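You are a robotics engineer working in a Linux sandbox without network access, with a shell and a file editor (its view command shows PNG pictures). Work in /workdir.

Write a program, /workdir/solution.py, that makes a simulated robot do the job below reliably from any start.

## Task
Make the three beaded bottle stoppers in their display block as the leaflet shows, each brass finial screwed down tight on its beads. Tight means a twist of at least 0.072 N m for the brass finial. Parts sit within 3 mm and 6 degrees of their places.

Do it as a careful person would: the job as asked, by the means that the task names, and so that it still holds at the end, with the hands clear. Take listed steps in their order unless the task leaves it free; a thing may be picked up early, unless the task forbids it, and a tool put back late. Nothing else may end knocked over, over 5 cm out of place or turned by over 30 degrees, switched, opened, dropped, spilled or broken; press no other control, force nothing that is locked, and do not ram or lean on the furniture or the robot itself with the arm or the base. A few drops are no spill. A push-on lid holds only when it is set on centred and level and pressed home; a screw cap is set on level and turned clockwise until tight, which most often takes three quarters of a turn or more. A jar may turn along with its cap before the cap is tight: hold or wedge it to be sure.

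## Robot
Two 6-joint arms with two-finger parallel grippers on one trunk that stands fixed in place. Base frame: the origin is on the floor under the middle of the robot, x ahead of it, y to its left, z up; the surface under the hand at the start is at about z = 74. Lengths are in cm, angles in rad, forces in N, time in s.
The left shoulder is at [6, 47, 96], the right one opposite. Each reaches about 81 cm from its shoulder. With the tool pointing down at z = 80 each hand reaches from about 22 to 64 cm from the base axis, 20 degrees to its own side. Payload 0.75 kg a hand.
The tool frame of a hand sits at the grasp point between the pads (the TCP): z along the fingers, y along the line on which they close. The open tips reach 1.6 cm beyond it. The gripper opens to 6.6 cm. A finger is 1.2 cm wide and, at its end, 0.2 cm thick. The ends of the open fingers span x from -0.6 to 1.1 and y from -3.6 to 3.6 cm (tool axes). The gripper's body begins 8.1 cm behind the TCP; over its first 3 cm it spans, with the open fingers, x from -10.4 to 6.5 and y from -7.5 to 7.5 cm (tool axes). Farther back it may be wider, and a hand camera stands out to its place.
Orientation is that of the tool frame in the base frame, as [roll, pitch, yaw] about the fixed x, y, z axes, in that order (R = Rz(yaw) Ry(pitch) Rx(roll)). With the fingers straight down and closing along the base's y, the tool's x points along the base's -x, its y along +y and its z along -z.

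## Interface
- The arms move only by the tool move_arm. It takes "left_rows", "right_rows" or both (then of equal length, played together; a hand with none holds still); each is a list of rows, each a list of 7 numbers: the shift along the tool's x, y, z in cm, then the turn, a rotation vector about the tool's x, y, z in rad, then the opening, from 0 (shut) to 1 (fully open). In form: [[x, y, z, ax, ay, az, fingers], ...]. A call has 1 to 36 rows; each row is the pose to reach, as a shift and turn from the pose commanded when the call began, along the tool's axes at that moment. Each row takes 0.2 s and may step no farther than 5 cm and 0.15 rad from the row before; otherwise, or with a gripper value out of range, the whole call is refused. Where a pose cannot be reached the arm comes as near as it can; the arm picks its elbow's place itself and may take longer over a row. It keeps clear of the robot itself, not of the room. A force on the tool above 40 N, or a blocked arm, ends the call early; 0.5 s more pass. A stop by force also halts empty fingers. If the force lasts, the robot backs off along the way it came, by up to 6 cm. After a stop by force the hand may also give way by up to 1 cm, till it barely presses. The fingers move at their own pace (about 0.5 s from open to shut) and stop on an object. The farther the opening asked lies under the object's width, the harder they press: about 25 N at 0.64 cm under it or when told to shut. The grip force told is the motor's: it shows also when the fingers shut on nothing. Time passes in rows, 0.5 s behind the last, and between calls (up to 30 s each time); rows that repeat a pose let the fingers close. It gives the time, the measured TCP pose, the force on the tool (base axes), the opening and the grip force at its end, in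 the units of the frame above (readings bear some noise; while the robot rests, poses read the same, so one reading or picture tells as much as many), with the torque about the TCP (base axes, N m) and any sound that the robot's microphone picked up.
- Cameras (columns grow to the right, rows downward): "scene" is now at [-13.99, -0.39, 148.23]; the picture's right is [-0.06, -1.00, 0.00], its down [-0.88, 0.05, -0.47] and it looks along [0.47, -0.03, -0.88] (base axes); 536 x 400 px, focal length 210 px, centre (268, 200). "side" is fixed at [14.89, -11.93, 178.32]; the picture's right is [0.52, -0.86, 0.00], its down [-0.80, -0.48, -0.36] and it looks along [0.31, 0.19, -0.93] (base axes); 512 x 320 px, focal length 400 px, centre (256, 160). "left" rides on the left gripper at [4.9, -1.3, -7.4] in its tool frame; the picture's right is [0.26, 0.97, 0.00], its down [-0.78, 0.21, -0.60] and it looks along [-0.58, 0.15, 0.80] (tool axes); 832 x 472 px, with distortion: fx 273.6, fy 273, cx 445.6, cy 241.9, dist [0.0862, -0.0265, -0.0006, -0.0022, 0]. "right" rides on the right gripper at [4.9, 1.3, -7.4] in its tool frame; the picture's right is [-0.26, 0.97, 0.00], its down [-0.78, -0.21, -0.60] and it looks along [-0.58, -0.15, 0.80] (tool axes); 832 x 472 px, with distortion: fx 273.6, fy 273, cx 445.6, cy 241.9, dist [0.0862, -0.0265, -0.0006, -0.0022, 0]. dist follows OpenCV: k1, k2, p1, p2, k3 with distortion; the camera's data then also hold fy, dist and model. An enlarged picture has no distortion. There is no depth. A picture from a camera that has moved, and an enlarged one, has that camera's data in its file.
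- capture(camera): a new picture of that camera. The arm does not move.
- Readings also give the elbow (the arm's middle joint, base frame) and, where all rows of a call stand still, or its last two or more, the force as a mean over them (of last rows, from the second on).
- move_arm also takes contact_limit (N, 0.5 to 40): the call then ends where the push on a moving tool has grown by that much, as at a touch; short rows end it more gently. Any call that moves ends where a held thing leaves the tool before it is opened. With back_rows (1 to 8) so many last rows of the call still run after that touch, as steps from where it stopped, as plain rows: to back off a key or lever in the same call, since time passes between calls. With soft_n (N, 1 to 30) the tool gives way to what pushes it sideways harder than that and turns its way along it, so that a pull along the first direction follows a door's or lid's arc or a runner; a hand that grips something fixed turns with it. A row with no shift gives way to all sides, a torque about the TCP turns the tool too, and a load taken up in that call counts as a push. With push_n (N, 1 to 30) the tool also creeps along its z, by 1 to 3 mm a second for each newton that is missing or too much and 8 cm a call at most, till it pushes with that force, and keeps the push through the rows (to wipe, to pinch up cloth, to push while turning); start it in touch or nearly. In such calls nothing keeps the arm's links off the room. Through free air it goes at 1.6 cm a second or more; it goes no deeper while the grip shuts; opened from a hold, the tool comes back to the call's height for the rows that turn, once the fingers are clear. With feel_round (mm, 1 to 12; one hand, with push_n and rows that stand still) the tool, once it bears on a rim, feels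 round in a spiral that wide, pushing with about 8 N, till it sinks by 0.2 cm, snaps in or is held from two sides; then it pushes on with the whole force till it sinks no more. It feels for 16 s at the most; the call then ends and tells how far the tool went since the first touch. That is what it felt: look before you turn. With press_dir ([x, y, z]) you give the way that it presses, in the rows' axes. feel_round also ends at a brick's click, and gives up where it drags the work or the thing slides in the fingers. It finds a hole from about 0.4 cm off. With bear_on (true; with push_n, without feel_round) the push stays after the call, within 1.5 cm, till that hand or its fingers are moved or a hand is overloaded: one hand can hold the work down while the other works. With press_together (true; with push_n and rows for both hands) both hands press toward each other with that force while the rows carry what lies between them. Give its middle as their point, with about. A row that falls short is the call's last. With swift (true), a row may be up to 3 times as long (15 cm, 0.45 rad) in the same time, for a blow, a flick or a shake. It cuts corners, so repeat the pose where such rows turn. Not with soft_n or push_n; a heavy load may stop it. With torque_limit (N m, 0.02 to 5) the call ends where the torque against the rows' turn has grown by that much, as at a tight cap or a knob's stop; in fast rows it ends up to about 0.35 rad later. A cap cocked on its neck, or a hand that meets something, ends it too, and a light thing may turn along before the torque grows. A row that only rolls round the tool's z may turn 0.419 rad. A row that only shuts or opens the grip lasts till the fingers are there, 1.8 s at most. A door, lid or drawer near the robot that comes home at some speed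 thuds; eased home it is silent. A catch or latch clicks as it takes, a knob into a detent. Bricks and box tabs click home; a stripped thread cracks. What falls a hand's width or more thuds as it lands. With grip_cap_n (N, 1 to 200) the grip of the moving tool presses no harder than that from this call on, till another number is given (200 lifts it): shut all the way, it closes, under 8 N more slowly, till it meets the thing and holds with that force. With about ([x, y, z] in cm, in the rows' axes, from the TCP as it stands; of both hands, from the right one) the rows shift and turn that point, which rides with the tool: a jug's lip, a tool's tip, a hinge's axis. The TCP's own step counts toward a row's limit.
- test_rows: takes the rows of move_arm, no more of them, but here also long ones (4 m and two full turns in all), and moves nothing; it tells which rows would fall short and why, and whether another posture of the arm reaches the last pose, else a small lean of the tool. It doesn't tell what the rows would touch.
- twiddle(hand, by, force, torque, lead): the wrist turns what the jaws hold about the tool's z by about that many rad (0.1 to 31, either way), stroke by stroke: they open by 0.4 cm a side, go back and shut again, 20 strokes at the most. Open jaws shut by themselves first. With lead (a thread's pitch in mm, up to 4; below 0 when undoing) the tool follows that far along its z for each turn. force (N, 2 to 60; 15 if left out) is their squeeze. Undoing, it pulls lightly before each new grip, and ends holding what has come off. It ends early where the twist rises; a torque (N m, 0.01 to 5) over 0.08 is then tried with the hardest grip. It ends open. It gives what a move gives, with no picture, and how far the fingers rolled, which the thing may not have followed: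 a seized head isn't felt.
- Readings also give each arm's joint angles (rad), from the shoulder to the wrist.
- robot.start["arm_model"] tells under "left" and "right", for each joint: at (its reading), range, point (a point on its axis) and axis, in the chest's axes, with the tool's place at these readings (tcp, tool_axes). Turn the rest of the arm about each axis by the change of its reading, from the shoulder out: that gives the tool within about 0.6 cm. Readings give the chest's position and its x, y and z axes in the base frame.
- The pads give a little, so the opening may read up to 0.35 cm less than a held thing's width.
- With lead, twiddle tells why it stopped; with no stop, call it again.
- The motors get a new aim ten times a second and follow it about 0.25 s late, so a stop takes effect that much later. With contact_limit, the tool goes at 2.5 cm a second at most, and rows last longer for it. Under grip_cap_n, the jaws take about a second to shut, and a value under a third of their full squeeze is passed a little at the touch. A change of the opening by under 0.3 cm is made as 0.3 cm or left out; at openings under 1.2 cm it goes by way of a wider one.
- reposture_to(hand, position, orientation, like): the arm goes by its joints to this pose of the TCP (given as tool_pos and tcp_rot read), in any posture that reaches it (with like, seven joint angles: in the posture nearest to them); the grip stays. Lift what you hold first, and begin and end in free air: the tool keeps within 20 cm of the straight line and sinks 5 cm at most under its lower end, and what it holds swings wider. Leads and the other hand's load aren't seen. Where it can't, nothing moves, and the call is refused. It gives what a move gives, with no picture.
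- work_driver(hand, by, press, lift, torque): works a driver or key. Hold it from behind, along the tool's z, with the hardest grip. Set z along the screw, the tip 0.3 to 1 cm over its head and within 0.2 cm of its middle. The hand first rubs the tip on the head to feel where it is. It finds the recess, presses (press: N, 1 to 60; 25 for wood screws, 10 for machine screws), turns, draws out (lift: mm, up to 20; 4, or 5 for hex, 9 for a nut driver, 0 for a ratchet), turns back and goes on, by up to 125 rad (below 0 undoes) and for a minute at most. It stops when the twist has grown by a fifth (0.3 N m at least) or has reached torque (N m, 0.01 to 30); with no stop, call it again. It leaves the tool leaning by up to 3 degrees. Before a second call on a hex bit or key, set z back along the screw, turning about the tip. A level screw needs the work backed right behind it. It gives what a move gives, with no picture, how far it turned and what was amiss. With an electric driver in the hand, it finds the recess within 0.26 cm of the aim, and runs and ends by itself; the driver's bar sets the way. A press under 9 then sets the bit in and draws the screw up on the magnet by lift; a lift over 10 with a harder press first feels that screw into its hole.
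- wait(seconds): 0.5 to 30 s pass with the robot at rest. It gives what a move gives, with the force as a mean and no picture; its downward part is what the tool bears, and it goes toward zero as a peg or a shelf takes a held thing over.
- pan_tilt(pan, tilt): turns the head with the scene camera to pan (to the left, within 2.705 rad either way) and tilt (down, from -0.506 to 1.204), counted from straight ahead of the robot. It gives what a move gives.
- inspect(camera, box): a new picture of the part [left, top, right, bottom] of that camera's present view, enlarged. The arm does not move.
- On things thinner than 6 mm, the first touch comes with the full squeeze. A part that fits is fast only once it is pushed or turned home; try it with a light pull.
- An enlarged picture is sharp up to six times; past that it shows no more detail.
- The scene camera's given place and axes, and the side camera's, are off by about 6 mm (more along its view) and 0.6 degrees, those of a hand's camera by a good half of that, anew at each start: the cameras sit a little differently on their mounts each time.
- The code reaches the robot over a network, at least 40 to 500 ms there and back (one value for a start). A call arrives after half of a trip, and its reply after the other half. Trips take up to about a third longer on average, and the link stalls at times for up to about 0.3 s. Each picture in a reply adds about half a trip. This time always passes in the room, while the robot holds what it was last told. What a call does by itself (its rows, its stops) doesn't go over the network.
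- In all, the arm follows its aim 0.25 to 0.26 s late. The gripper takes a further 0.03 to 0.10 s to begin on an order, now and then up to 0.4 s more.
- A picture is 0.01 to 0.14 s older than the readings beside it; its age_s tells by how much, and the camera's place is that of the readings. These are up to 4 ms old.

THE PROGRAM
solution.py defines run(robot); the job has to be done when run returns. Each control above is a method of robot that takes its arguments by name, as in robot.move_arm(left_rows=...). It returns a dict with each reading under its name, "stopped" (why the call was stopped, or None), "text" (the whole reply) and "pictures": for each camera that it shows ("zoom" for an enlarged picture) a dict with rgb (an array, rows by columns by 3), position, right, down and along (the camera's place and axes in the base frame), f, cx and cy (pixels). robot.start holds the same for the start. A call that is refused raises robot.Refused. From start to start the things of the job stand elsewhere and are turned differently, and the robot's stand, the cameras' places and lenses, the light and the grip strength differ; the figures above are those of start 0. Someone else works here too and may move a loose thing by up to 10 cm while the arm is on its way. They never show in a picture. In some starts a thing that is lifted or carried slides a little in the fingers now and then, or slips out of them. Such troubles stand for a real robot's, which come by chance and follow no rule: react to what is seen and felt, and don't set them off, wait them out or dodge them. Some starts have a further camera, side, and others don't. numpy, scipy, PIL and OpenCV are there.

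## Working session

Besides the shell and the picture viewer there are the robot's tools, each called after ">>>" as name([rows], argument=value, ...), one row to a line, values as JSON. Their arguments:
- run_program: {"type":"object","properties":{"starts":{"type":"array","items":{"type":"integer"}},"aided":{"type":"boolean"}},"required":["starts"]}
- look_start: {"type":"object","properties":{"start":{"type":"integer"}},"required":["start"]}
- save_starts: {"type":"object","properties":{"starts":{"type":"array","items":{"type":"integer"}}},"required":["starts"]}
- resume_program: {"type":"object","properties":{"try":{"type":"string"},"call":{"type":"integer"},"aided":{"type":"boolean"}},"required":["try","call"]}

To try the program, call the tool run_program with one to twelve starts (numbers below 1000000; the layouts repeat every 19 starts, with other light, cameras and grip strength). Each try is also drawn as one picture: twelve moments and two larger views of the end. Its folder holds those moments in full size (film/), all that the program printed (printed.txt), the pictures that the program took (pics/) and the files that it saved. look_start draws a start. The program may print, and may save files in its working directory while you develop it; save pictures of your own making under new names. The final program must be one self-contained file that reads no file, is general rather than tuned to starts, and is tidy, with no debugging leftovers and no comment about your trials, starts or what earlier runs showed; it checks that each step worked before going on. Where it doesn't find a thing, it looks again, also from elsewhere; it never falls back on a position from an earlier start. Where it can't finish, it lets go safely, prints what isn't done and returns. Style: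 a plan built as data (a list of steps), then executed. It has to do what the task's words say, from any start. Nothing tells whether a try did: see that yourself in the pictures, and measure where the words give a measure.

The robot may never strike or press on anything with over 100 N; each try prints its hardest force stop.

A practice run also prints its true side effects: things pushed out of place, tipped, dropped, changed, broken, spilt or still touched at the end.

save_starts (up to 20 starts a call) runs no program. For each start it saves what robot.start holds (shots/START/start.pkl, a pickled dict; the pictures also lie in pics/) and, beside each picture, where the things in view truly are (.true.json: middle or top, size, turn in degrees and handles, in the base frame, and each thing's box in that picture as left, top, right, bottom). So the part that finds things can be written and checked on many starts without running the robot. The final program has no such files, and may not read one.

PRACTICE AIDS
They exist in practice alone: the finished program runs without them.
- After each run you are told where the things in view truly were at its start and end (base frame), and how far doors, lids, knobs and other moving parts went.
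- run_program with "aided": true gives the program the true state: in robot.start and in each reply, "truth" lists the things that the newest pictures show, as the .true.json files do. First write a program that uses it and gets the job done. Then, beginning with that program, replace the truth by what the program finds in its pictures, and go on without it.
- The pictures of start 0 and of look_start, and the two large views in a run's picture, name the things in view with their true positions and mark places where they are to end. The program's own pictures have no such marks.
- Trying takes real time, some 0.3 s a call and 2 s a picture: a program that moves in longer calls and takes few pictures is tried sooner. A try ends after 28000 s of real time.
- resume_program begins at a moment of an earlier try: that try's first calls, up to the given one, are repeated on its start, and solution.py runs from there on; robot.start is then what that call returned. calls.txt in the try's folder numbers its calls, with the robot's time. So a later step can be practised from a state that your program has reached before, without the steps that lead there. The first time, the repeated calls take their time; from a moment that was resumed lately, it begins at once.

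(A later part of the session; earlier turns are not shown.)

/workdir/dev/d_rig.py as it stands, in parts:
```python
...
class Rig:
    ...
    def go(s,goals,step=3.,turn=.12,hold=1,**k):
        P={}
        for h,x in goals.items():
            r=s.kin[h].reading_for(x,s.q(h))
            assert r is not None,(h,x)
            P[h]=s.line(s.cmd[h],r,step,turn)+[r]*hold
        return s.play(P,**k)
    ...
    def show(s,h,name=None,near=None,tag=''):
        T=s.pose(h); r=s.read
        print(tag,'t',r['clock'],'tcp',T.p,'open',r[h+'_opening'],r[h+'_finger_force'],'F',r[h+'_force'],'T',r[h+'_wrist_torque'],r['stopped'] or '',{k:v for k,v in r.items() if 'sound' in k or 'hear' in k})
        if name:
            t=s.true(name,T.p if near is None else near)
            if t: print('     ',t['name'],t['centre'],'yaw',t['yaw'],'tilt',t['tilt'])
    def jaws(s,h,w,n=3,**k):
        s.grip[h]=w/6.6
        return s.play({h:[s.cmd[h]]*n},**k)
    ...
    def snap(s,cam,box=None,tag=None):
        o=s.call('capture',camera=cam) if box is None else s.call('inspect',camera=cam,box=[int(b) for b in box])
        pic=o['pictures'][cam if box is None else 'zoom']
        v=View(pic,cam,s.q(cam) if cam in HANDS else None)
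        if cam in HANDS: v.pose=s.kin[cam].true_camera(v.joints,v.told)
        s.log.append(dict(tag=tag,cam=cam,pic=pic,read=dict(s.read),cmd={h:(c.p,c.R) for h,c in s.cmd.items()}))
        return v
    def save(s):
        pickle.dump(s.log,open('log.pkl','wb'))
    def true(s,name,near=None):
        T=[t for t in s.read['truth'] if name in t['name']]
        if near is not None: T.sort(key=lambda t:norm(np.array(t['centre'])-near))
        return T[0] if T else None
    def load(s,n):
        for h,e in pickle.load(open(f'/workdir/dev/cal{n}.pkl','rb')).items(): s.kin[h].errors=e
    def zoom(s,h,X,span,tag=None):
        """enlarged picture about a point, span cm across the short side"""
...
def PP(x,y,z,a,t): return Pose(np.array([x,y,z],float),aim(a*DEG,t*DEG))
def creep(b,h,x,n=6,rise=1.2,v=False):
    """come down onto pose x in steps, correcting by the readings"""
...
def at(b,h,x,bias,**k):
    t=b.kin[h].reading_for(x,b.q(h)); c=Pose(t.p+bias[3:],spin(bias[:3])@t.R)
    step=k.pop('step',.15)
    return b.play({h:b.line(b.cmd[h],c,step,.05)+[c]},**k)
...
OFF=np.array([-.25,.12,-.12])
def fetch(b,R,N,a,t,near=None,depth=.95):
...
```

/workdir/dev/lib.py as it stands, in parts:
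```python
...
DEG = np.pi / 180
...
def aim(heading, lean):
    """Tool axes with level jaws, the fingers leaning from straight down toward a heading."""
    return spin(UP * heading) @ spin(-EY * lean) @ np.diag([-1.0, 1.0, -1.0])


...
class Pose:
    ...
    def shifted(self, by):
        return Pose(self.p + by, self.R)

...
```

View /workdir/pics/a.png

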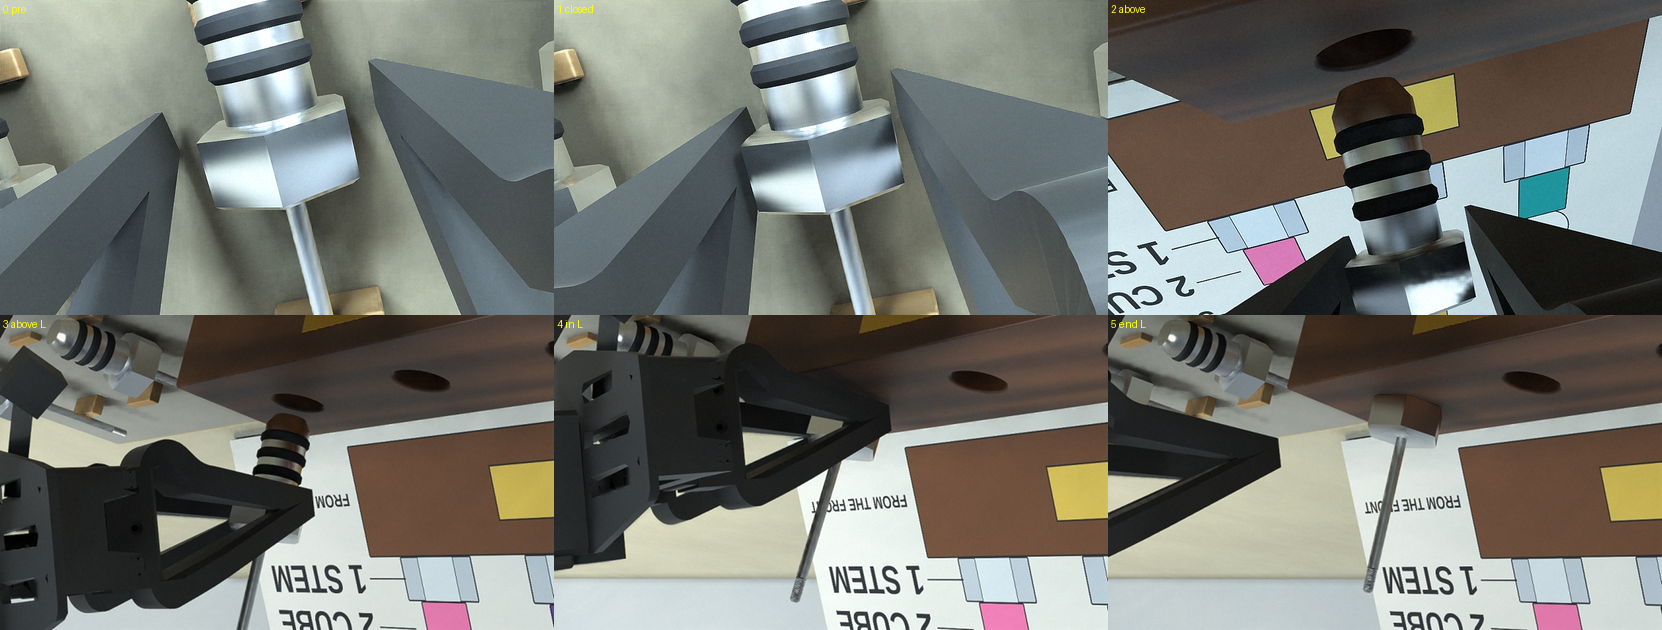

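```bash
cd /workdir; ls; ls dev runs; cat dev/p1_kin.py
```

```text
dev
pics
runs
shots
solution.py
start0
tools
dev:
base.py
cal10.pkl
cal3.pkl
cal4.pkl
d_rig.py
dv.py
e1.py
e2.py
e3.py
e4.py
e5.py
e6.py
e7.py
lib.py
mk.sh
p1_kin.py
p2_calib.py
sheet.py
t_cal.py

runs:
002_start3
003_start0
004_start3
005_start10
005_start3
005_start4
006_start3
007_start3
008_start3
009_start3
010_start3
"""Assemble three beaded bottle stoppers in their display block.

Lengths are in cm, angles in rad and forces in N, all in the robot's base frame.
"""
import itertools
from dataclasses import dataclass, field

import cv2
import numpy as np
from scipy.optimize import least_squares
from scipy.spatial.transform import Rotation

HANDS = ("left", "right")
OTHER = {"left": "right", "right": "left"}
EX, EY, UP = np.eye(3)
DEG = np.pi / 180
FULL_OPEN = 6.6


# ------------------------------------------------------------------ geometry

def unit(v):
    return np.asarray(v, float) / np.linalg.norm(v, axis=-1, keepdims=True)


def norm(v):
    return np.linalg.norm(v, axis=-1)


def spin(vector):
    """Rotation matrix of a rotation vector."""
    return cv2.Rodrigues(np.asarray(vector, float))[0]


def spin_of(matrix):
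    """Rotation vector of a rotation matrix."""
    return Rotation.from_matrix(matrix).as_rotvec()


def swing(a, b):
    """Shortest rotation that takes direction a to direction b."""
    axis = np.cross(unit(a), unit(b))
    return spin(axis * np.arctan2(norm(axis), unit(a) @ unit(b)) / max(norm(axis), 1e-12))


def wrap(angle, period=2 * np.pi):
    return (angle + period / 2) % period - period / 2


def level(heading):
    return np.array([np.cos(heading), np.sin(heading), 0.0])


def heading_of(v):
    return np.arctan2(v[1], v[0])


def aim(heading, lean):
    """Tool axes with level jaws, the fingers leaning from straight down toward a heading."""
    return spin(UP * heading) @ spin(-EY * lean) @ np.diag([-1.0, 1.0, -1.0])


@dataclass
class Pose:
    p: np.ndarray
    R: np.ndarray

    def __matmul__(self, other):
        return Pose(self.p + self.R @ other.p, self.R @ other.R)

    def inverse(self):
        return Pose(-self.R.T @ self.p, self.R.T)

    def place(self, points):
        return np.asarray(points, float) @ self.R.T + self.p

    def local(self, points):
        return (np.asarray(points, float) - self.p) @ self.R

    def shifted(self, by):
        return Pose(self.p + by, self.R)

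    def turned(self, rotation, about):
        return Pose(about + rotation @ (self.p - about), rotation @ self.R)

    def toward(self, other, share):
        turn = spin_of(self.R.T @ other.R)
        return Pose(self.p + share * (other.p - self.p), self.R @ spin(turn * share))

    def gap_to(self, other):
        """Turn and shift, in base axes, that lead to the other pose."""
        return np.r_[spin_of(other.R @ self.R.T), other.p - self.p]


# ---------------------------------------------------------------- kinematics

class Kinematics:
    """One six-joint arm, with a model of how far it truly lies from its readings."""

    JOINTS = [0, 1, 3, 4, 5, 6]
    # Spread of the error terms: joint zeros, sag of four joints, camera turn and shift.
    ERROR_SPREAD = np.r_[[1.5 * DEG] * 3, [3 * DEG] * 3, [0.5 * DEG] * 4, [0.4 * DEG] * 3, [0.3] * 3]

    def __init__(self, model, chest):
        self.rest = np.array(model["at"])[self.JOINTS]
        self.limits = np.array(model["range"])[self.JOINTS]
        self.axes = unit(np.array(model["axis"])[self.JOINTS]) @ chest.R.T
        self.points = chest.place(np.array(model["point"])[self.JOINTS])
        self.tool = chest @ Pose(np.array(model["tcp"]), spin(spin_of(np.array(model["tool_axes"]).T)))
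        self.errors = np.zeros(len(self.ERROR_SPREAD))
        tool, axes, points = self.chain(np.zeros(6))
        self.shoulder = points[1]
        self.signs = np.sign(axes.sum(axis=1))
        upper = points[2] - points[1]
        self.upper, self.upper_bend = norm(upper), np.arctan2(upper[0], upper[2])
        self.fore, self.hand = norm(points[4] - points[2]), norm(tool.p - points[4])

    def chain(self, q):
        """Tool pose, joint axes and joint points at the given angles."""
        R, t, axes, points = np.eye(3), np.zeros(3), [], []
        for axis, point, angle in zip(self.axes, self.points, q - self.rest):
            axes.append(R @ axis)
            points.append(R @ point + t)
            turn = spin(axis * angle)
            t, R = t + R @ (point - turn @ point), R @ turn
        return Pose(t, R) @ self.tool, np.array(axes), np.array(points)

    def jacobian(self, q):
        tool, axes, points = self.chain(q)
        return np.r_[axes.T, np.cross(axes, tool.p - points).T]

    def solutions(self, pose, spare=0.0):
        """The elbow-up joint angles that reach a pose, with the wrist bent either way."""
        wrist = pose.p - self.hand * pose.R[:, 2] - self.shoulder
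        span = norm(wrist)
        if not 12 < span < self.upper + self.fore - max(spare, 0.02):
            return []
        slope = np.arctan2(norm(wrist[:2]), wrist[2])
        rise = np.arccos((self.upper ** 2 + span ** 2 - self.fore ** 2) / (2 * self.upper * span))
        drop = np.arccos((self.fore ** 2 + span ** 2 - self.upper ** 2) / (2 * self.fore * span))
        yaw, pitch = heading_of(wrist), slope - rise - self.upper_bend
        rest = (spin(UP * yaw) @ spin(EY * (slope + drop))).T @ pose.R
        roll, twist = np.arctan2(rest[1, 2], rest[0, 2]), np.arctan2(rest[2, 1], -rest[2, 0])
        bend = np.arccos(np.clip(rest[2, 2], -1, 1))
        wrists = [(roll, bend, twist), (wrap(roll + np.pi), -bend, wrap(twist + np.pi))]
        found = [self.signs * np.array([yaw, pitch, slope + drop - pitch, *w]) for w in wrists]
        return [q for q in found if np.all(q > self.limits[:, 0] + 0.05) and np.all(q < self.limits[:, 1] - 0.05)]

    def solve(self, pose, near, spare=0.0):
        """The solution nearest to the given angles, or None out of reach."""
        return min(self.solutions(pose, spare), key=lambda q: norm(q - near), default=None)

    def distortion(self, q, errors=None):
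        """The rigid motion that takes the read hand to the true hand."""
        errors = self.errors if errors is None else errors
        tool, axes, points = self.chain(q)
        masses = [(points[1] + points[2]) / 2, (points[2] + points[4]) / 2, tool.p - 12 * tool.R[:, 2]]
        carried = {1: masses, 2: masses[1:], 3: masses[2:], 4: masses[2:]}
        bent = q + errors[:6]
        for k, (joint, scale) in enumerate([(1, 70), (2, 40), (3, 8), (4, 8)]):
            lever = sum(carried[joint]) - len(carried[joint]) * points[joint]
            bent[joint] += errors[6 + k] * (axes[joint] @ np.array([-lever[1], lever[0], 0])) / scale
        return self.chain(bent)[0] @ tool.inverse()

    def true_camera(self, q, told, errors=None):
        errors = self.errors if errors is None else errors
        return self.distortion(q, errors) @ told @ Pose(errors[13:16], spin(errors[10:13]))

    def reading_for(self, pose, near):
        """The pose that the arm has to read for its hand to be truly at this one."""
        read = pose
        for _ in range(3):
            q = self.solve(read, near)
            if q is None:
                q = self.solve(read.shifted(3 * unit(self.shoulder - read.p)), near)
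            if q is None:
                return None
            read = self.distortion(q).inverse() @ pose
        return read


# ------------------------------------------------------------------- cameras

class View:
    """A picture with the camera that took it."""

    def __init__(self, picture, camera, joints=None):
        self.camera, self.joints = camera, joints
        self.rgb = np.ascontiguousarray(picture["rgb"], np.uint8)
        axes = np.array([picture["right"], picture["down"], picture["along"]], float).T
        self.told = self.pose = Pose(np.array(picture["position"], float), spin(spin_of(axes)))
        self.focal = np.array([picture["f"], picture.get("fy", picture["f"])], float)
        self.centre = np.array([picture["cx"], picture["cy"]], float) - 0.5
        self.lens = np.array(picture.get("dist", np.zeros(5)), float)
        self.size = np.array(self.rgb.shape[1::-1])

    def project(self, points):
        local = self.pose.local(points)
        flat = local[..., :2] / np.maximum(local[..., 2:], 1e-3)
        if self.lens.any():
            k1, k2, p1, p2, _ = self.lens
            x, y = flat[..., 0], flat[..., 1]
            r2 = np.minimum(x * x + y * y, 3.2)
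            gain = 1 + k1 * r2 + k2 * r2 * r2
            flat = np.stack([x * gain + 2 * p1 * x * y + p2 * (r2 + 2 * x * x),
                             y * gain + 2 * p2 * x * y + p1 * (r2 + 2 * y * y)], -1)
        return flat * self.focal + self.centre

    def flat(self, pixels):
        """Pixels as points on the plane one unit ahead of the camera."""
        flat = (np.asarray(pixels, float).reshape(-1, 2) - self.centre) / self.focal
        if self.lens.any():
            flat = cv2.undistortPointsIter(flat[:, None], np.eye(3), self.lens, None, None, (3, 30, 1e-9))[:, 0]
        return flat

    def rays(self, pixels):
        flat = self.flat(pixels)
        return unit(np.c_[flat, np.ones(len(flat))] @ self.pose.R.T)

    def on_level(self, pixels, height):
        rays = self.rays(pixels)
        return self.pose.p + rays * ((height - self.pose.p[2]) / np.minimum(rays[:, 2:], -1e-3))

    def shows(self, points, margin=0):
        pixels = self.project(points)
        ahead = self.pose.local(points)[..., 2] > 1
        return ahead & np.all((pixels >= margin) & (pixels < self.size - 1 - margin), axis=-1)

    def scale_at(self, point):
        """Pixels per cm at that point."""
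        return self.focal[0] / self.pose.local(point)[2]


def meet(origins, rays):
    """The point nearest to all the rays."""
    across = np.eye(3) - rays[:, :, None] * rays[:, None, :]
    return np.linalg.solve(across.sum(0) + 1e-9 * np.eye(3), np.einsum("nij,nj->i", across, origins))
```

```bash
cd /workdir; cat dev/p2_calib.py dev/d_rig.py dev/mk.sh dev/e7.py dev/sheet.py
```

```text
# --------------------------------------------------------------- calibration

def feature_tracks(views):
    """Image features that turn up in three or more views: lists of (view index, flat point)."""
    sift = cv2.SIFT_create(1500, contrastThreshold=0.02, enable_precise_upscale=True)
    features = []
    for view in views:
        grey = cv2.cvtColor(view.rgb, cv2.COLOR_RGB2GRAY)
        grey = cv2.convertScaleAbs(grey, alpha=min(2.5, 220 / max(np.percentile(grey, 97), 1)))
        keys, marks = sift.detectAndCompute(grey, None)
        features.append((view.flat([k.pt for k in keys]), marks) if len(keys) > 10 else None)
    parent = {}

    def root(node):
        while parent.setdefault(node, node) != node:
            node = parent[node]
        return node

    matcher = cv2.BFMatcher()
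    for i, j in itertools.combinations([k for k, f in enumerate(features) if f], 2):
        pairs = np.array([(a.queryIdx, a.trainIdx) for a, b in matcher.knnMatch(features[i][1], features[j][1], k=2)
                          if a.distance < 0.72 * b.distance], int).reshape(-1, 2)
        if views[i].camera == views[j].camera:
            pairs = pairs[norm(features[i][0][pairs[:, 0]] - features[j][0][pairs[:, 1]]) > 0.015]
        if len(pairs) < 14:
            continue
        _, fits = cv2.findEssentialMat(features[i][0][pairs[:, 0]], features[j][0][pairs[:, 1]],
                                       np.eye(3), cv2.RANSAC, 0.999, 0.003)
        if fits is not None and fits.sum() >= 12:
            for a, b in pairs[fits.ravel() > 0]:
                parent[root((i, a))] = root((j, b))
    groups = {}
    for node in list(parent):
        groups.setdefault(root(node), []).append(node)
    return [[(i, features[i][0][k]) for i, k in group] for group in groups.values()
            if len(group) >= 3 and len({i for i, _ in group}) == len(group)]


def calibrate(views, kinematics):
    """Bundle adjustment of the arms' error terms. Gives the features' places and the views' support."""
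    points, seen = [], []
    for track in feature_tracks(views):
        origins = np.array([views[i].pose.p for i, _ in track])
        rays = unit([views[i].pose.R @ np.r_[flat, 1] for i, flat in track])
        point = meet(origins, rays)
        ranges = np.sum((point - origins) * rays, axis=1)
        if 10 < ranges.min() and ranges.max() < 150 and np.sum(unit(point - origins) * rays, axis=1).min() > 0.98:
            seen += [(i, len(points), *flat) for i, flat in track]
            points.append(point)
    if len(points) < 30:
        return np.zeros((0, 3)), np.zeros(len(views))
    points, seen = np.array(points), np.array(seen)
    cam, idx, flat = seen[:, 0].astype(int), seen[:, 1].astype(int), seen[:, 2:]
    count, terms = len(views), len(Kinematics.ERROR_SPREAD)
    first = {hand: k * terms for k, hand in enumerate(HANDS)}
    play = [np.r_[[0.06 * DEG] * 3, [0.04] * 3] if v.joints is not None else np.r_[[0.6 * DEG] * 3, [0.8] * 3]
            for v in views]
    spread = np.concatenate([Kinematics.ERROR_SPREAD] * 2 + play)
    state = np.r_[kinematics["left"].errors, kinematics["right"].errors, np.zeros(6 * count)]
    pixel = 0.3 / views[0].focal[0]
    for tolerance in [60, 30, 15, 10, 6, 4, 3, 2, 2, 2, 2, 2]:
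        chain = np.zeros((6 * count, len(state)))
        chain[:, 2 * terms:] = np.eye(6 * count)
        for i, view in enumerate(views):
            pose = view.told
            if view.joints is not None:
                arm, at = kinematics[view.camera], first[view.camera]
                errors = state[at:at + terms]
                pose = arm.true_camera(view.joints, view.told, errors)
                chain[6 * i:6 * i + 6, at:at + terms] = np.transpose(
                    [pose.gap_to(arm.true_camera(view.joints, view.told, errors + nudge)) / 1e-3
                     for nudge in 1e-3 * np.eye(terms)])
            slack = state[2 * terms + 6 * i:][:6]
            view.pose = Pose(pose.p + slack[3:], spin(slack[:3]) @ pose.R)
        axes = np.array([v.pose.R for v in views])[cam]
        offset = points[idx] - np.array([v.pose.p for v in views])[cam]
        local = np.einsum("ni,nij->nj", offset, axes)
        depth = np.maximum(local[:, 2:], 2.0)
        miss = (local[:, :2] / depth - flat) / pixel
        weight = 1 / np.sqrt(1 + (norm(miss) / tolerance) ** 2)
        by_point = axes.transpose(0, 2, 1)[:, :2] - (local[:, :2] / depth)[:, :, None] * axes[:, None, :, 2]
        by_point *= (weight / depth[:, 0] / pixel)[:, None, None]
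        by_camera = np.concatenate([np.cross(by_point, offset[:, None, :]), -by_point], axis=2)
        pull = miss * weight[:, None]
        point_block = np.tile(0.01 * np.eye(3), (len(points), 1, 1))
        point_pull, camera_pull = np.zeros((len(points), 3)), np.zeros((count, 6))
        camera_block, cross = np.zeros((count, 6, count, 6)), np.zeros((count, 6, len(points), 3))
        np.add.at(point_block, idx, np.einsum("nki,nkj->nij", by_point, by_point))
        np.add.at(point_pull, idx, np.einsum("nki,nk->ni", by_point, pull))
        np.add.at(camera_pull, cam, np.einsum("nki,nk->ni", by_camera, pull))
        for i in range(count):
            camera_block[i, :, i] = np.einsum("nki,nkj->ij", by_camera[cam == i], by_camera[cam == i])
        cross[cam, :, idx] = np.einsum("nki,nkj->nij", by_camera, by_point)
        point_inverse = np.linalg.inv(point_block)
        eased = np.einsum("cipj,pjk->cipk", cross, point_inverse).reshape(6 * count, -1)
        cross = cross.reshape(6 * count, -1)
        normal = chain.T @ (camera_block.reshape(6 * count, -1) - eased @ cross.T) @ chain + np.diag(spread ** -2)
        step = -np.linalg.solve(normal, chain.T @ (camera_pull.ravel() - eased @ point_pull.ravel())
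                                + state / spread ** 2)
        points -= np.einsum("pij,pj->pi", point_inverse, point_pull + (cross.T @ chain @ step).reshape(-1, 3))
        state += step
    for hand in HANDS:
        kinematics[hand].errors = state[first[hand]:first[hand] + terms].copy()
    good = norm(miss) < 3
    sure = np.bincount(idx, good, len(points)) >= 3
    DEBUG.update(state=state, cov=np.linalg.inv(normal), miss=miss, terms=terms)  #DEV
    return points[sure], np.bincount(cam, good, count)
DEBUG = {}  #DEV

import pickle, time, os
np.set_printoptions(precision=2,suppress=True,linewidth=200)
class Rig:
    def __init__(s,robot):
        s.robot=robot; s.read={k:v for k,v in robot.start.items() if k!='pictures'}; s.log=[]
        chest=Pose(np.array([0,0,96.]),np.eye(3))
        s.kin={h:Kinematics(robot.start['arm_model'][h],chest) for h in HANDS}
        s.cmd={h:s.told(h) for h in HANDS}
        s.grip={h:(s.read[h+'_opening']/6.6 if s.read[h+'_finger_force']<3 else 0) for h in HANDS}
    def told(s,h):
        return Pose(np.array(s.read[h+'_tool_pos'],float),Rotation.from_euler('xyz',s.read[h+'_tcp_rot']).as_matrix())
    def q(s,h): return np.array(s.read[h+'_joint angles'])[Kinematics.JOINTS]
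    def pose(s,h): return s.kin[h].distortion(s.q(h))@s.told(h)
    def call(s,name,**k):
        o=getattr(s.robot,name)(**k)
        x=[l for l in o['text'].split('\n') if not l.startswith(('clock','left_','right_','left joints','right joints','chest','head','taken')) and 'has an f' not in l]
        if x: print('   >>',name,x)
        s.read.update({a:b for a,b in o.items() if a!='pictures'})
        return o
    def play(s,P,**k):
        N=max(len(v) for v in P.values())
        P={h:v+[v[-1]]*(N-len(v)) for h,v in P.items()}
        for i in range(0,N,36):
            a={}
            for h in P:
                c=s.cmd[h]
                a[h+'_rows']=[[*map(float,c.local(x.p)),*map(float,spin_of(c.R.T@x.R)),float(np.clip(s.grip[h],0,1))] for x in P[h][i:i+36]]
            o=s.call('move_arm',**a,**k)
            for h in P: s.cmd[h]=P[h][i:i+36][-1]
            if o['stopped']:
                print('STOP',o['stopped'])
                for h in P: s.cmd[h]=s.told(h)
                break
        return o
    def line(s,a,b,step=3.,turn=.12):
        g=a.gap_to(b); n=max(1,int(np.ceil(norm(g[3:])/step)),int(np.ceil(norm(g[:3])/turn)))
        return [a.toward(b,(i+1)/n) for i in range(n)]
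    def go(s,goals,step=3.,turn=.12,hold=1,**k):
        P={}
        for h,x in goals.items():
            r=s.kin[h].reading_for(x,s.q(h))
            assert r is not None,(h,x)
            P[h]=s.line(s.cmd[h],r,step,turn)+[r]*hold
        return s.play(P,**k)
    def travel(s,h,x,near=None,hold=2,**k):
        K=s.kin[h]; q0=K.solve(s.cmd[h],s.q(h)); near=q0 if near is None else np.array(near)
        r=K.reading_for(x,near); q1=K.solve(r,near); print('travel',q0,q1)
        for n in range(2,80):
            P=[K.chain(q0+(q1-q0)*t)[0] for t in np.linspace(0,1,n)]
            G=np.array([a.gap_to(c) for a,c in zip(P,P[1:])])
            if norm(G[:,3:]).max()<4 and norm(G[:,:3]).max()<.12 and abs(q1-q0).max()/n<.15: break
        print('  lowest',min(p.p[2] for p in P))
        return s.play({h:P[1:]+[r]*hold},**k)
    def show(s,h,name=None,near=None,tag=''):
        T=s.pose(h); r=s.read
        print(tag,'t',r['clock'],'tcp',T.p,'open',r[h+'_opening'],r[h+'_finger_force'],'F',r[h+'_force'],'T',r[h+'_wrist_torque'],r['stopped'] or '',{k:v for k,v in r.items() if 'sound' in k or 'hear' in k})
        if name:
            t=s.true(name,T.p if near is None else near)
            if t: print('     ',t['name'],t['centre'],'yaw',t['yaw'],'tilt',t['tilt'])
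    def jaws(s,h,w,n=3,**k):
        s.grip[h]=w/6.6
        return s.play({h:[s.cmd[h]]*n},**k)
    def settle(s,h,x,tol=.05,n=5,v=False):
        r=s.kin[h].reading_for(x,s.q(h))
        for i in range(n):
            g=s.told(h).gap_to(r)
            if v: print('   settle',np.degrees(g[:3]),g[3:])
            if norm(g[3:])<tol and norm(g[:3])<.3*DEG: break
            c=s.cmd[h]; c=Pose(c.p+g[3:],spin(g[:3])@c.R)
            s.play({h:[c,c]})
    def snap(s,cam,box=None,tag=None):
        o=s.call('capture',camera=cam) if box is None else s.call('inspect',camera=cam,box=[int(b) for b in box])
        pic=o['pictures'][cam if box is None else 'zoom']
        v=View(pic,cam,s.q(cam) if cam in HANDS else None)
        if cam in HANDS: v.pose=s.kin[cam].true_camera(v.joints,v.told)
        s.log.append(dict(tag=tag,cam=cam,pic=pic,read=dict(s.read),cmd={h:(c.p,c.R) for h,c in s.cmd.items()}))
        return v
    def save(s):
        pickle.dump(s.log,open('log.pkl','wb'))
    def true(s,name,near=None):
        T=[t for t in s.read['truth'] if name in t['name']]
        if near is not None: T.sort(key=lambda t:norm(np.array(t['centre'])-near))
        return T[0] if T else None
    def load(s,n):
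        for h,e in pickle.load(open(f'/workdir/dev/cal{n}.pkl','rb')).items(): s.kin[h].errors=e
    def zoom(s,h,X,span,tag=None):
        """enlarged picture about a point, span cm across the short side"""
        if h in HANDS:
            pic=s.robot.start['pictures'].get(h) or s.base[h]
            v=View(pic,h); 
            mount=MOUNT[h]
            v.pose=s.kin[h].true_camera(s.q(h),s.told(h)@mount)
        u=v.project(X); r=max(span*v.scale_at(X)/2,39.5)
        box=[u[0]-r*1.76,u[1]-r,u[0]+r*1.76,u[1]+r]
        box=np.clip(box,0,[832,472,832,472])
        return s.snap(h,box,tag)
def mount(sg):
    R=np.array([[.26*sg,.97,0],[-.78,.21*sg,-.6],[-.58,.15*sg,.8]]).T
    return Pose(np.array([4.9,-1.3*sg,-7.4]),spin(spin_of(R)))
MOUNT={'left':mount(1),'right':mount(-1)}
def PP(x,y,z,a,t): return Pose(np.array([x,y,z],float),aim(a*DEG,t*DEG))
def creep(b,h,x,n=6,rise=1.2,v=False):
    """come down onto pose x in steps, correcting by the readings"""
    K=b.kin[h]; bias=np.zeros(6)
    for i in range(n+1):
        t=K.reading_for(x.shifted(UP*rise*(1-i/n)),b.q(h))
        c=Pose(t.p+bias[3:],spin(bias[:3])@t.R)
        b.play({h:b.line(b.cmd[h],c,.5,.05)+[c]})
        g=b.told(h).gap_to(t); bias+=g*.6
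        if v: print('   creep',g[3:])
    return bias
def at(b,h,x,bias,**k):
    t=b.kin[h].reading_for(x,b.q(h)); c=Pose(t.p+bias[3:],spin(bias[:3])@t.R)
    step=k.pop('step',.15)
    return b.play({h:b.line(b.cmd[h],c,step,.05)+[c]},**k)
def grasp(c,a,t,depth=.95): 
    R=aim(a*DEG,t*DEG); return Pose(np.array(c)-R@np.array([.25,0,depth]),R)
OFF=np.array([-.25,.12,-.12])
def fetch(b,R,N,a,t,near=None,depth=.95):
    c=np.array(b.true(N,near)['centre'])+OFF
    G=grasp(c,a,t,depth)
    b.go({R:G.shifted([0,0,89-G.p[2]])}); b.jaws(R,3.8)
    b.go({R:G.shifted([0,0,3])},step=2); b.snap(R)
    c=np.array(b.true(N,c)['centre'])+OFF
    G=grasp(c,a,t,depth); b.go({R:G.shifted([0,0,1.5])},step=1)
    creep(b,R,G.shifted([0,0,.1]))
    b.jaws(R,0,5); b.show(R,N,tag='closed')
    off=b.pose(R).local(np.array(b.true(N,c)['centre'])+OFF)
    b.go({R:G.shifted([0,0,14])},step=2)
    return off
cd /workdir/dev; cat p1_kin.py p2_calib.py d_rig.py > lib.py; cat lib.py $1 > ../solution.py
def run(robot):
    b=Rig(robot); b.load(3)
    b.base=pickle.load(open('/workdir/shots/3/start.pkl','rb'))['pictures']
    R='right'
    try:
        b.go({R:b.pose(R).shifted([-2,-2,6])})
        b.travel(R,PP(38,-5,90,45,30),near=[.9,.3,1.5,0,.8,0])
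        tip=np.array([52,-6,86.85])+OFF; Rr=aim(42*DEG,30*DEG)
        for k,(N,a) in enumerate([('teal cube',7+90),('blue round',45),('white barrel',45)]):
            off=fetch(b,R,N,a if k else 97,30 if k else 30)
            X=Pose(tip+[0,0,.9]-Rr@off,Rr)
            b.go({R:X.shifted([0,0,2.5])},step=2)
            bias=creep(b,R,X.shifted([0,0,.25]))
            at(b,R,X.shifted([0,0,-.7]),bias); b.show(R,N,tag='on')
            at(b,R,X.shifted([0,0,-5.8+1.8*k]),bias,step=.4); b.show(R,N,tag='down')
            b.jaws(R,3.4,4); b.show(R,N,tag='open')
            at(b,R,X.shifted([0,0,3]),bias,step=1.5)
        off=fetch(b,R,'finial',45,30,np.array([41.9,-33.2,76]),1.05); print(off)
        X=Pose(tip+[0,0,.85]-Rr@off,Rr)
        b.go({R:X.shifted([0,0,2.5])},step=2)
        bias=creep(b,R,X.shifted([0,0,.25])); b.show(R,'finial',tag='above')
        b.zoom('left',tip-[0,0,2],12,'above L'); b.zoom(R,tip,5,'above')
        for z in (-.1,-.4,-.7,-1):
            at(b,R,X.shifted([0,0,z]),bias); b.show(R,'finial',tag=f'z {z}')
        b.zoom('left',tip-[0,0,2],12,'on L')
    finally:
        b.save()
import sys,pickle,numpy as np
from PIL import Image,ImageDraw
def sheet(ims,out='/workdir/pics/a.png',cols=2,w=832,labels=None):
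    ims=[Image.fromarray(i) if isinstance(i,np.ndarray) else i for i in ims]
    ims=[i.resize((w,int(i.height*w/i.width)),Image.LANCZOS) for i in ims]
    h=max(i.height for i in ims); W=Image.new('RGB',(w*cols,h*((len(ims)+cols-1)//cols)))
    for k,i in enumerate(ims):
        W.paste(i,((k%cols)*w,(k//cols)*h))
        if labels: ImageDraw.Draw(W).text(((k%cols)*w+3,(k//cols)*h+3),str(labels[k]),fill=(255,255,0))
    W.save(out)
if __name__=='__main__':
    L=pickle.load(open(f'/workdir/runs/{sys.argv[1]}/log.pkl','rb'))
    idx=eval(sys.argv[2]) if len(sys.argv)>2 else range(len(L))
    cols=int(sys.argv[3]) if len(sys.argv)>3 else 2
    sheet([L[i]['pic']['rgb'] for i in idx],cols=cols,w=min(832,1664//cols),labels=[f"{i} {L[i]['tag']}" for i in idx])
```

```bash
cd /workdir; cat dev/e2.py dev/e4.py; tail -20 runs/010_start3/printed.txt; tail -5 runs/010_start3/calls.txt; cat tools/truth.py; python3 -c "
import json
print(json.dumps(json.load(open('shots/3/pics/000_scene.true.json')),indent=0)[:3000])"
```

```text
POSES=[(32,18,98,-20,0),(40,10,94,-50,30),(30,4,92,-10,15),(38,26,96,-75,10),(44,14,99,-30,50),(28,22,90,10,25),
       (42,4,97,-45,20),(34,12,102,25,5),(46,20,92,-60,40),(36,0,95,-20,60),(26,10,96,-55,-10),(44,26,100,-15,25)]
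def run(robot):
    b=Rig(robot); views=[]
    try:
        park={'left':Pose(np.array([22,42,104.]),aim(0,0)),'right':Pose(np.array([22,-42,104.]),aim(0,0))}
        b.go(park)
        views.append(b.snap('scene',[150,60,400,240]))
        for h,sg in (('left',1),('right',-1)):
            for x,y,z,a,t in POSES:
                P=Pose(np.array([x,y*sg,z*1.]),aim(a*sg*DEG,t*DEG))
                if b.kin[h].solve(P,1) is None: print('skip',x,y); continue
                b.go({h:P},step=4,turn=.14,hold=2)
                views.append(b.snap(h))
            b.go({h:park[h]})
        views=views[1:]+views[:1]
        t=time.time()
        pts,sup=calibrate(views,b.kin)
        print(time.time()-t,len(pts),sup)
        for h in HANDS: print(h,np.degrees(b.kin[h].errors[:13]),b.kin[h].errors[13:])
        pickle.dump({h:b.kin[h].errors for h in HANDS},open('cal.pkl','wb'))
    finally:
        b.save()
def run(robot):
    b=Rig(robot); b.load(3)
    b.base=pickle.load(open('/workdir/shots/3/start.pkl','rb'))['pictures']
    R='right'
    try:
        b.go({'left':PP(34,22,88,-55,35),'right':PP(45,-24,92,0,0)})
        hexc=np.array([50.85,-24.04,76.28])
        G=Pose(hexc+[0.35,0,0.62],aim(0,-20*DEG))
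        b.jaws(R,4.2)
        b.go({R:G.shifted([0,0,5])}); b.go({R:G.shifted([0,0,1])},step=1.5); b.settle(R,G.shifted([0,0,1]),v=True)
        b.go({R:G},step=.5); b.settle(R,G,v=True)
        b.zoom(R,hexc,6,'pre'); b.show(R,'stem',tag='pre')
        b.jaws(R,0,5); b.show(R,'stem',tag='closed')
        T=b.pose(R); inhand=T.inverse()@Pose(hexc,spin(EY*np.pi/2))
        b.zoom(R,hexc,6,'closed')
        b.go({R:G.shifted([0,0,4])},step=1); b.show(R,'stem',tag='lifted')
        b.go({R:PP(45,-22,92,0,-10)},step=2)
        hole=np.array([51.85,-5.85,79.2])
        up=Pose(hole+[0,0,.62],spin(UP*10*DEG))@inhand.inverse()
        b.travel(R,up.shifted([-5,-3,10])); b.show(R,'stem',tag='turned')
        b.go({R:up.shifted([0,0,5.5])},step=2); b.go({R:up.shifted([0,0,4.2])},step=.5); b.settle(R,up.shifted([0,0,4.2]),v=True)
        b.zoom(R,hole+[0,0,2],7,'above'); b.zoom('left',hole+[0,0,3],12,'above L'); b.show(R,'stem',tag='above')
        for z in (3.5,3,2.5,2,1.5,1,.5,0):
            b.go({R:up.shifted([0,0,z])},step=.25); b.show(R,'stem',tag='down %g'%z)
        b.zoom('left',hole+[0,0,3],12,'in L')
        b.jaws(R,4.2,5); b.show(R,'stem',tag='open')
        b.go({R:up.shifted([0,0,1.5])},step=1)
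        b.go({R:up.shifted([-6,-1,5])},step=1.5); b.show(R,'stem',tag='away')
        b.zoom('left',hole+[0,0,3],12,'end L'); b.zoom(R,hole+[0,0,3],12,'end')
    finally:
        b.save()
      teal cube bead [51.9, -6.0, 81.7] yaw -48.0 tilt 0
closed t 116.6 tcp [43.02  6.34 77.04] open 2.21 22.7 F [-2.0, -3.9, 3.3] T [0.09, 0.02, -0.01]  {}
      blue round bead [43.5, 6.4, 76.1] yaw -137.0 tilt 0
on t 131.3 tcp [51.56 -5.96 88.12] open 2.21 22.7 F [0.2, 0.4, 1.2] T [-0.07, 0.02, 0.03]  {}
      blue round bead [51.9, -6.0, 87.2] yaw -140.0 tilt 0
down t 134.0 tcp [51.6  -5.87 84.84] open 2.21 22.9 F [1.0, 0.5, 1.3] T [-0.06, 0.04, 0.03]  {}
      blue round bead [51.9, -5.9, 83.9] yaw -140.0 tilt 0
open t 135.6 tcp [51.57 -5.86 84.78] open 3.41 0.1 F [1.0, 0.4, 1.1] T [-0.03, 0.04, 0.01]  {}
      blue round bead [52.0, -6.0, 83.5] yaw -139.0 tilt 0
Traceback (most recent call last):
  File "solution.py", line 488, in run
    off=fetch(b,R,N,a if k else 97,30 if k else 30)
  File "solution.py", line 468, in fetch
    c=np.array(b.true(N,near)['centre'])+OFF
               ~~~~~~~~~~~~~~^^^^^^^^^^
TypeError: 'NoneType' object is not subscriptable
94 129.1 s move_arm
95 131.3 s move_arm
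96 134.0 s move_arm
97 135.6 s move_arm
98 137.4 s move_arm
import json,glob,pickle
def truth(s):
    T={}
    for f in glob.glob(f'/workdir/shots/{s}/pics/*.true.json'):
        j=json.load(open(f))
        for t in j['things']:
            t=dict(t); t.pop('box',None)
            T[json.dumps(t)]=t
    return [T[k] for k in sorted(T)]
{
"time_s": 0.0,
"things": [
{
"name": "stopper stem",
"centre": [
52.1,
-18.0,
76.5
],
"size": [
3.0,
2.6,
10.7
],
"yaw": -90.0,
"tilt": 90,
"foot_top_z": [
75.2,
77.8
],
"box": [
347,
161,
355,
183
]
},
{
"name": "teal cube bead",
"centre": [
29.6,
3.2,
76.1
],
"size": [
1.9,
1.9,
1.8
],
"yaw": 7.0,
"tilt": 0,
"foot_top_z": [
75.2,
77.0
],
"box": [
284,
207,
290,
214
]
},
{
"name": "white round bead",
"centre": [
40.8,
12.2,
76.1
],
"size": [
2.3,
2.3,
1.8
],
"yaw": 173.0,
"tilt": 0,
"foot_top_z": [
75.2,
77.0
]
},
{
"name": "pink barrel bead",
"centre": [
59.9,
5.6,
76.1
],
"size": [
1.8,
1.8,
1.8
],
"yaw": -135.0,
"tilt": 0,
"foot_top_z": [
75.2,
77.0
]
},
{
"name": "stopper stem",
"centre": [
52.1,
-24.2,
76.5
],
"size": [
3.0,
2.6,
10.7
],
"yaw": -90.0,
"tilt": 90,
"foot_top_z": [
75.2,
77.8
],
"box": [
363,
163,
371,
185
]
},
{
"name": "purple cube bead",
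"centre": [
56.7,
26.2,
76.1
],
"size": [
1.9,
1.9,
1.8
],
"yaw": -86.0,
"tilt": 0,
"foot_top_z": [
75.2,
77.0
],
"box": [
241,
142,
246,
149
]
},
{
"name": "yellow round bead",
"centre": [
53.7,
38.1,
76.1
],
"size": [
2.3,
2.3,
1.8
],
"yaw": -136.0,
"tilt": 0,
"foot_top_z": [
75.2,
77.0
]
},
{
"name": "teal barrel bead",
"centre": [
38.9,
3.1,
76.1
],
"size": [
1.8,
1.8,
1.8
],
"yaw": 164.0,
"tilt": 0,
"foot_top_z": [
75.2,
77.0
]
},
{
"name": "stopper stem",
"centre": [
52.1,
-30.4,
76.5
],
"size": [
3.0,
2.6,
10.7
],
"yaw": -90.0,
"tilt": 90,
"foot_top_z": [
75.2,
77.8
],
"box": [
379,
166,
388,
188
]
},
{
"name": "pink cube bead",
"centre": [
48.7,
40.1,
76.1
],
"size": [
1.9,
1.9,
1.8
],
"yaw": 111.0,
"tilt": 0,
"foot_top_z": [
75.2,
77.0
],
"box": [
202,
151,
208,
157
]
},
{
"name": "blue round bead",
"centre": [
43.5,
6.4,
76.1
],
"size": [
2.3,
2.3,
1.8
],
"yaw": -137.0,
"tilt": 0,
"foot_top_z": [
75.2,
77.0
]
},
{
"name": "white barrel bead",
"centre": [
38.3,
-1.0,
76.1
],
"size": [
1.8,
1.8,
1.8
],
"yaw": -29.0,
"tilt": 0,
"foot_top_z": [
75.2,
77.0
]
},
{
"name": "brass finial",
"centre": [
49.4,
-34.6,
76.1
],
"size": [
1.6,
1.6,
1.7
],
"yaw": -102.0,
"tilt": 0,
"foot_top_z": [
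75.2,
76.9
]
},
{
"name": "brass finial",
"centre": [
38.3,
7.6,
76.1
],
"size": [
1.6,
1.6,
1.7
],
"yaw": -130.0,
"tilt": 0,
"foot_top_z": [
75.2,
76.9
]
},
{
"name": "brass finial",
"centre": [
41.9,
-33.2,
76.1
],
"size": [
1.6,
1.6,
1.7
],
"yaw": 64.0,
"tilt": 0,
"foot_top_z": [
75.2,
76.9
]
},
{
"name": "beige project board",
"centre": [
45.5,
1.0,
75.1
],
"size": [
80.0,
32.0,
2.3
],
"yaw": -90.0,
"tilt": 0,
"foot_top_z": [
74.0,
76.3
],
"box": [
186,
135,
411,
236
]
}
]
}
```

View /workdir/start0/pics/000_scene.png

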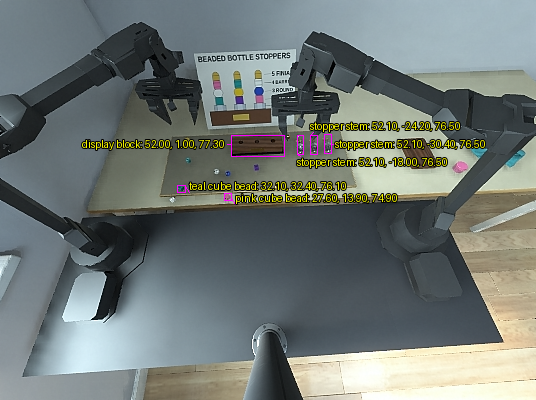

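```bash
cd /workdir; cat > dev/e8.py <<'EOF'
def run(robot):
    b=Rig(robot); b.load(3)
    b.base=pickle.load(open('/workdir/shots/3/start.pkl','rb'))['pictures']
    R='right'
    try:
        tip=np.array([52,-6,86.85])+OFF; Rr=aim(42*DEG,30*DEG)
        b.go({R:PP(38,-3,92,45,20)}); b.snap(R)
        for k,(N,a) in [(2,('white barrel',45))]:
            off=fetch(b,R,N,a,30)
            X=Pose(tip+[0,0,.9]-Rr@off,Rr)
            b.go({R:X.shifted([0,0,2.5])},step=2)
            bias=creep(b,R,X.shifted([0,0,.25]))
            at(b,R,X.shifted([0,0,-.7]),bias); b.show(R,N,tag='on')
            at(b,R,X.shifted([0,0,-5.8+1.8*k]),bias,step=.4); b.show(R,N,tag='down')
            b.jaws(R,3.4,4); b.show(R,N,tag='open')
            at(b,R,X.shifted([0,0,3]),bias,step=1.5)
        b.go({R:PP(40,-30,92,45,20)}); b.snap(R)
        off=fetch(b,R,'finial',45,30,np.array([41.9,-33.2,76]),1.05); print(off)
        X=Pose(tip+[0,0,.85]-Rr@off,Rr)
        b.go({R:X.shifted([0,0,2.5])},step=2)
        bias=creep(b,R,X.shifted([0,0,.25])); b.show(R,'finial',tag='above')
        b.zoom('left',tip-[0,0,2],12,'above L'); b.zoom(R,tip,5,'above')
        for z in (0,-.2,-.4,-.6,-.8,-1):
            at(b,R,X.shifted([0,0,z]),bias); b.show(R,'finial',tag=f'z {z}')
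        b.zoom('left',tip-[0,0,2],12,'on L')
    finally:
        b.save()
EOF
sh dev/mk.sh e8.py
```

```text
(no output)
```

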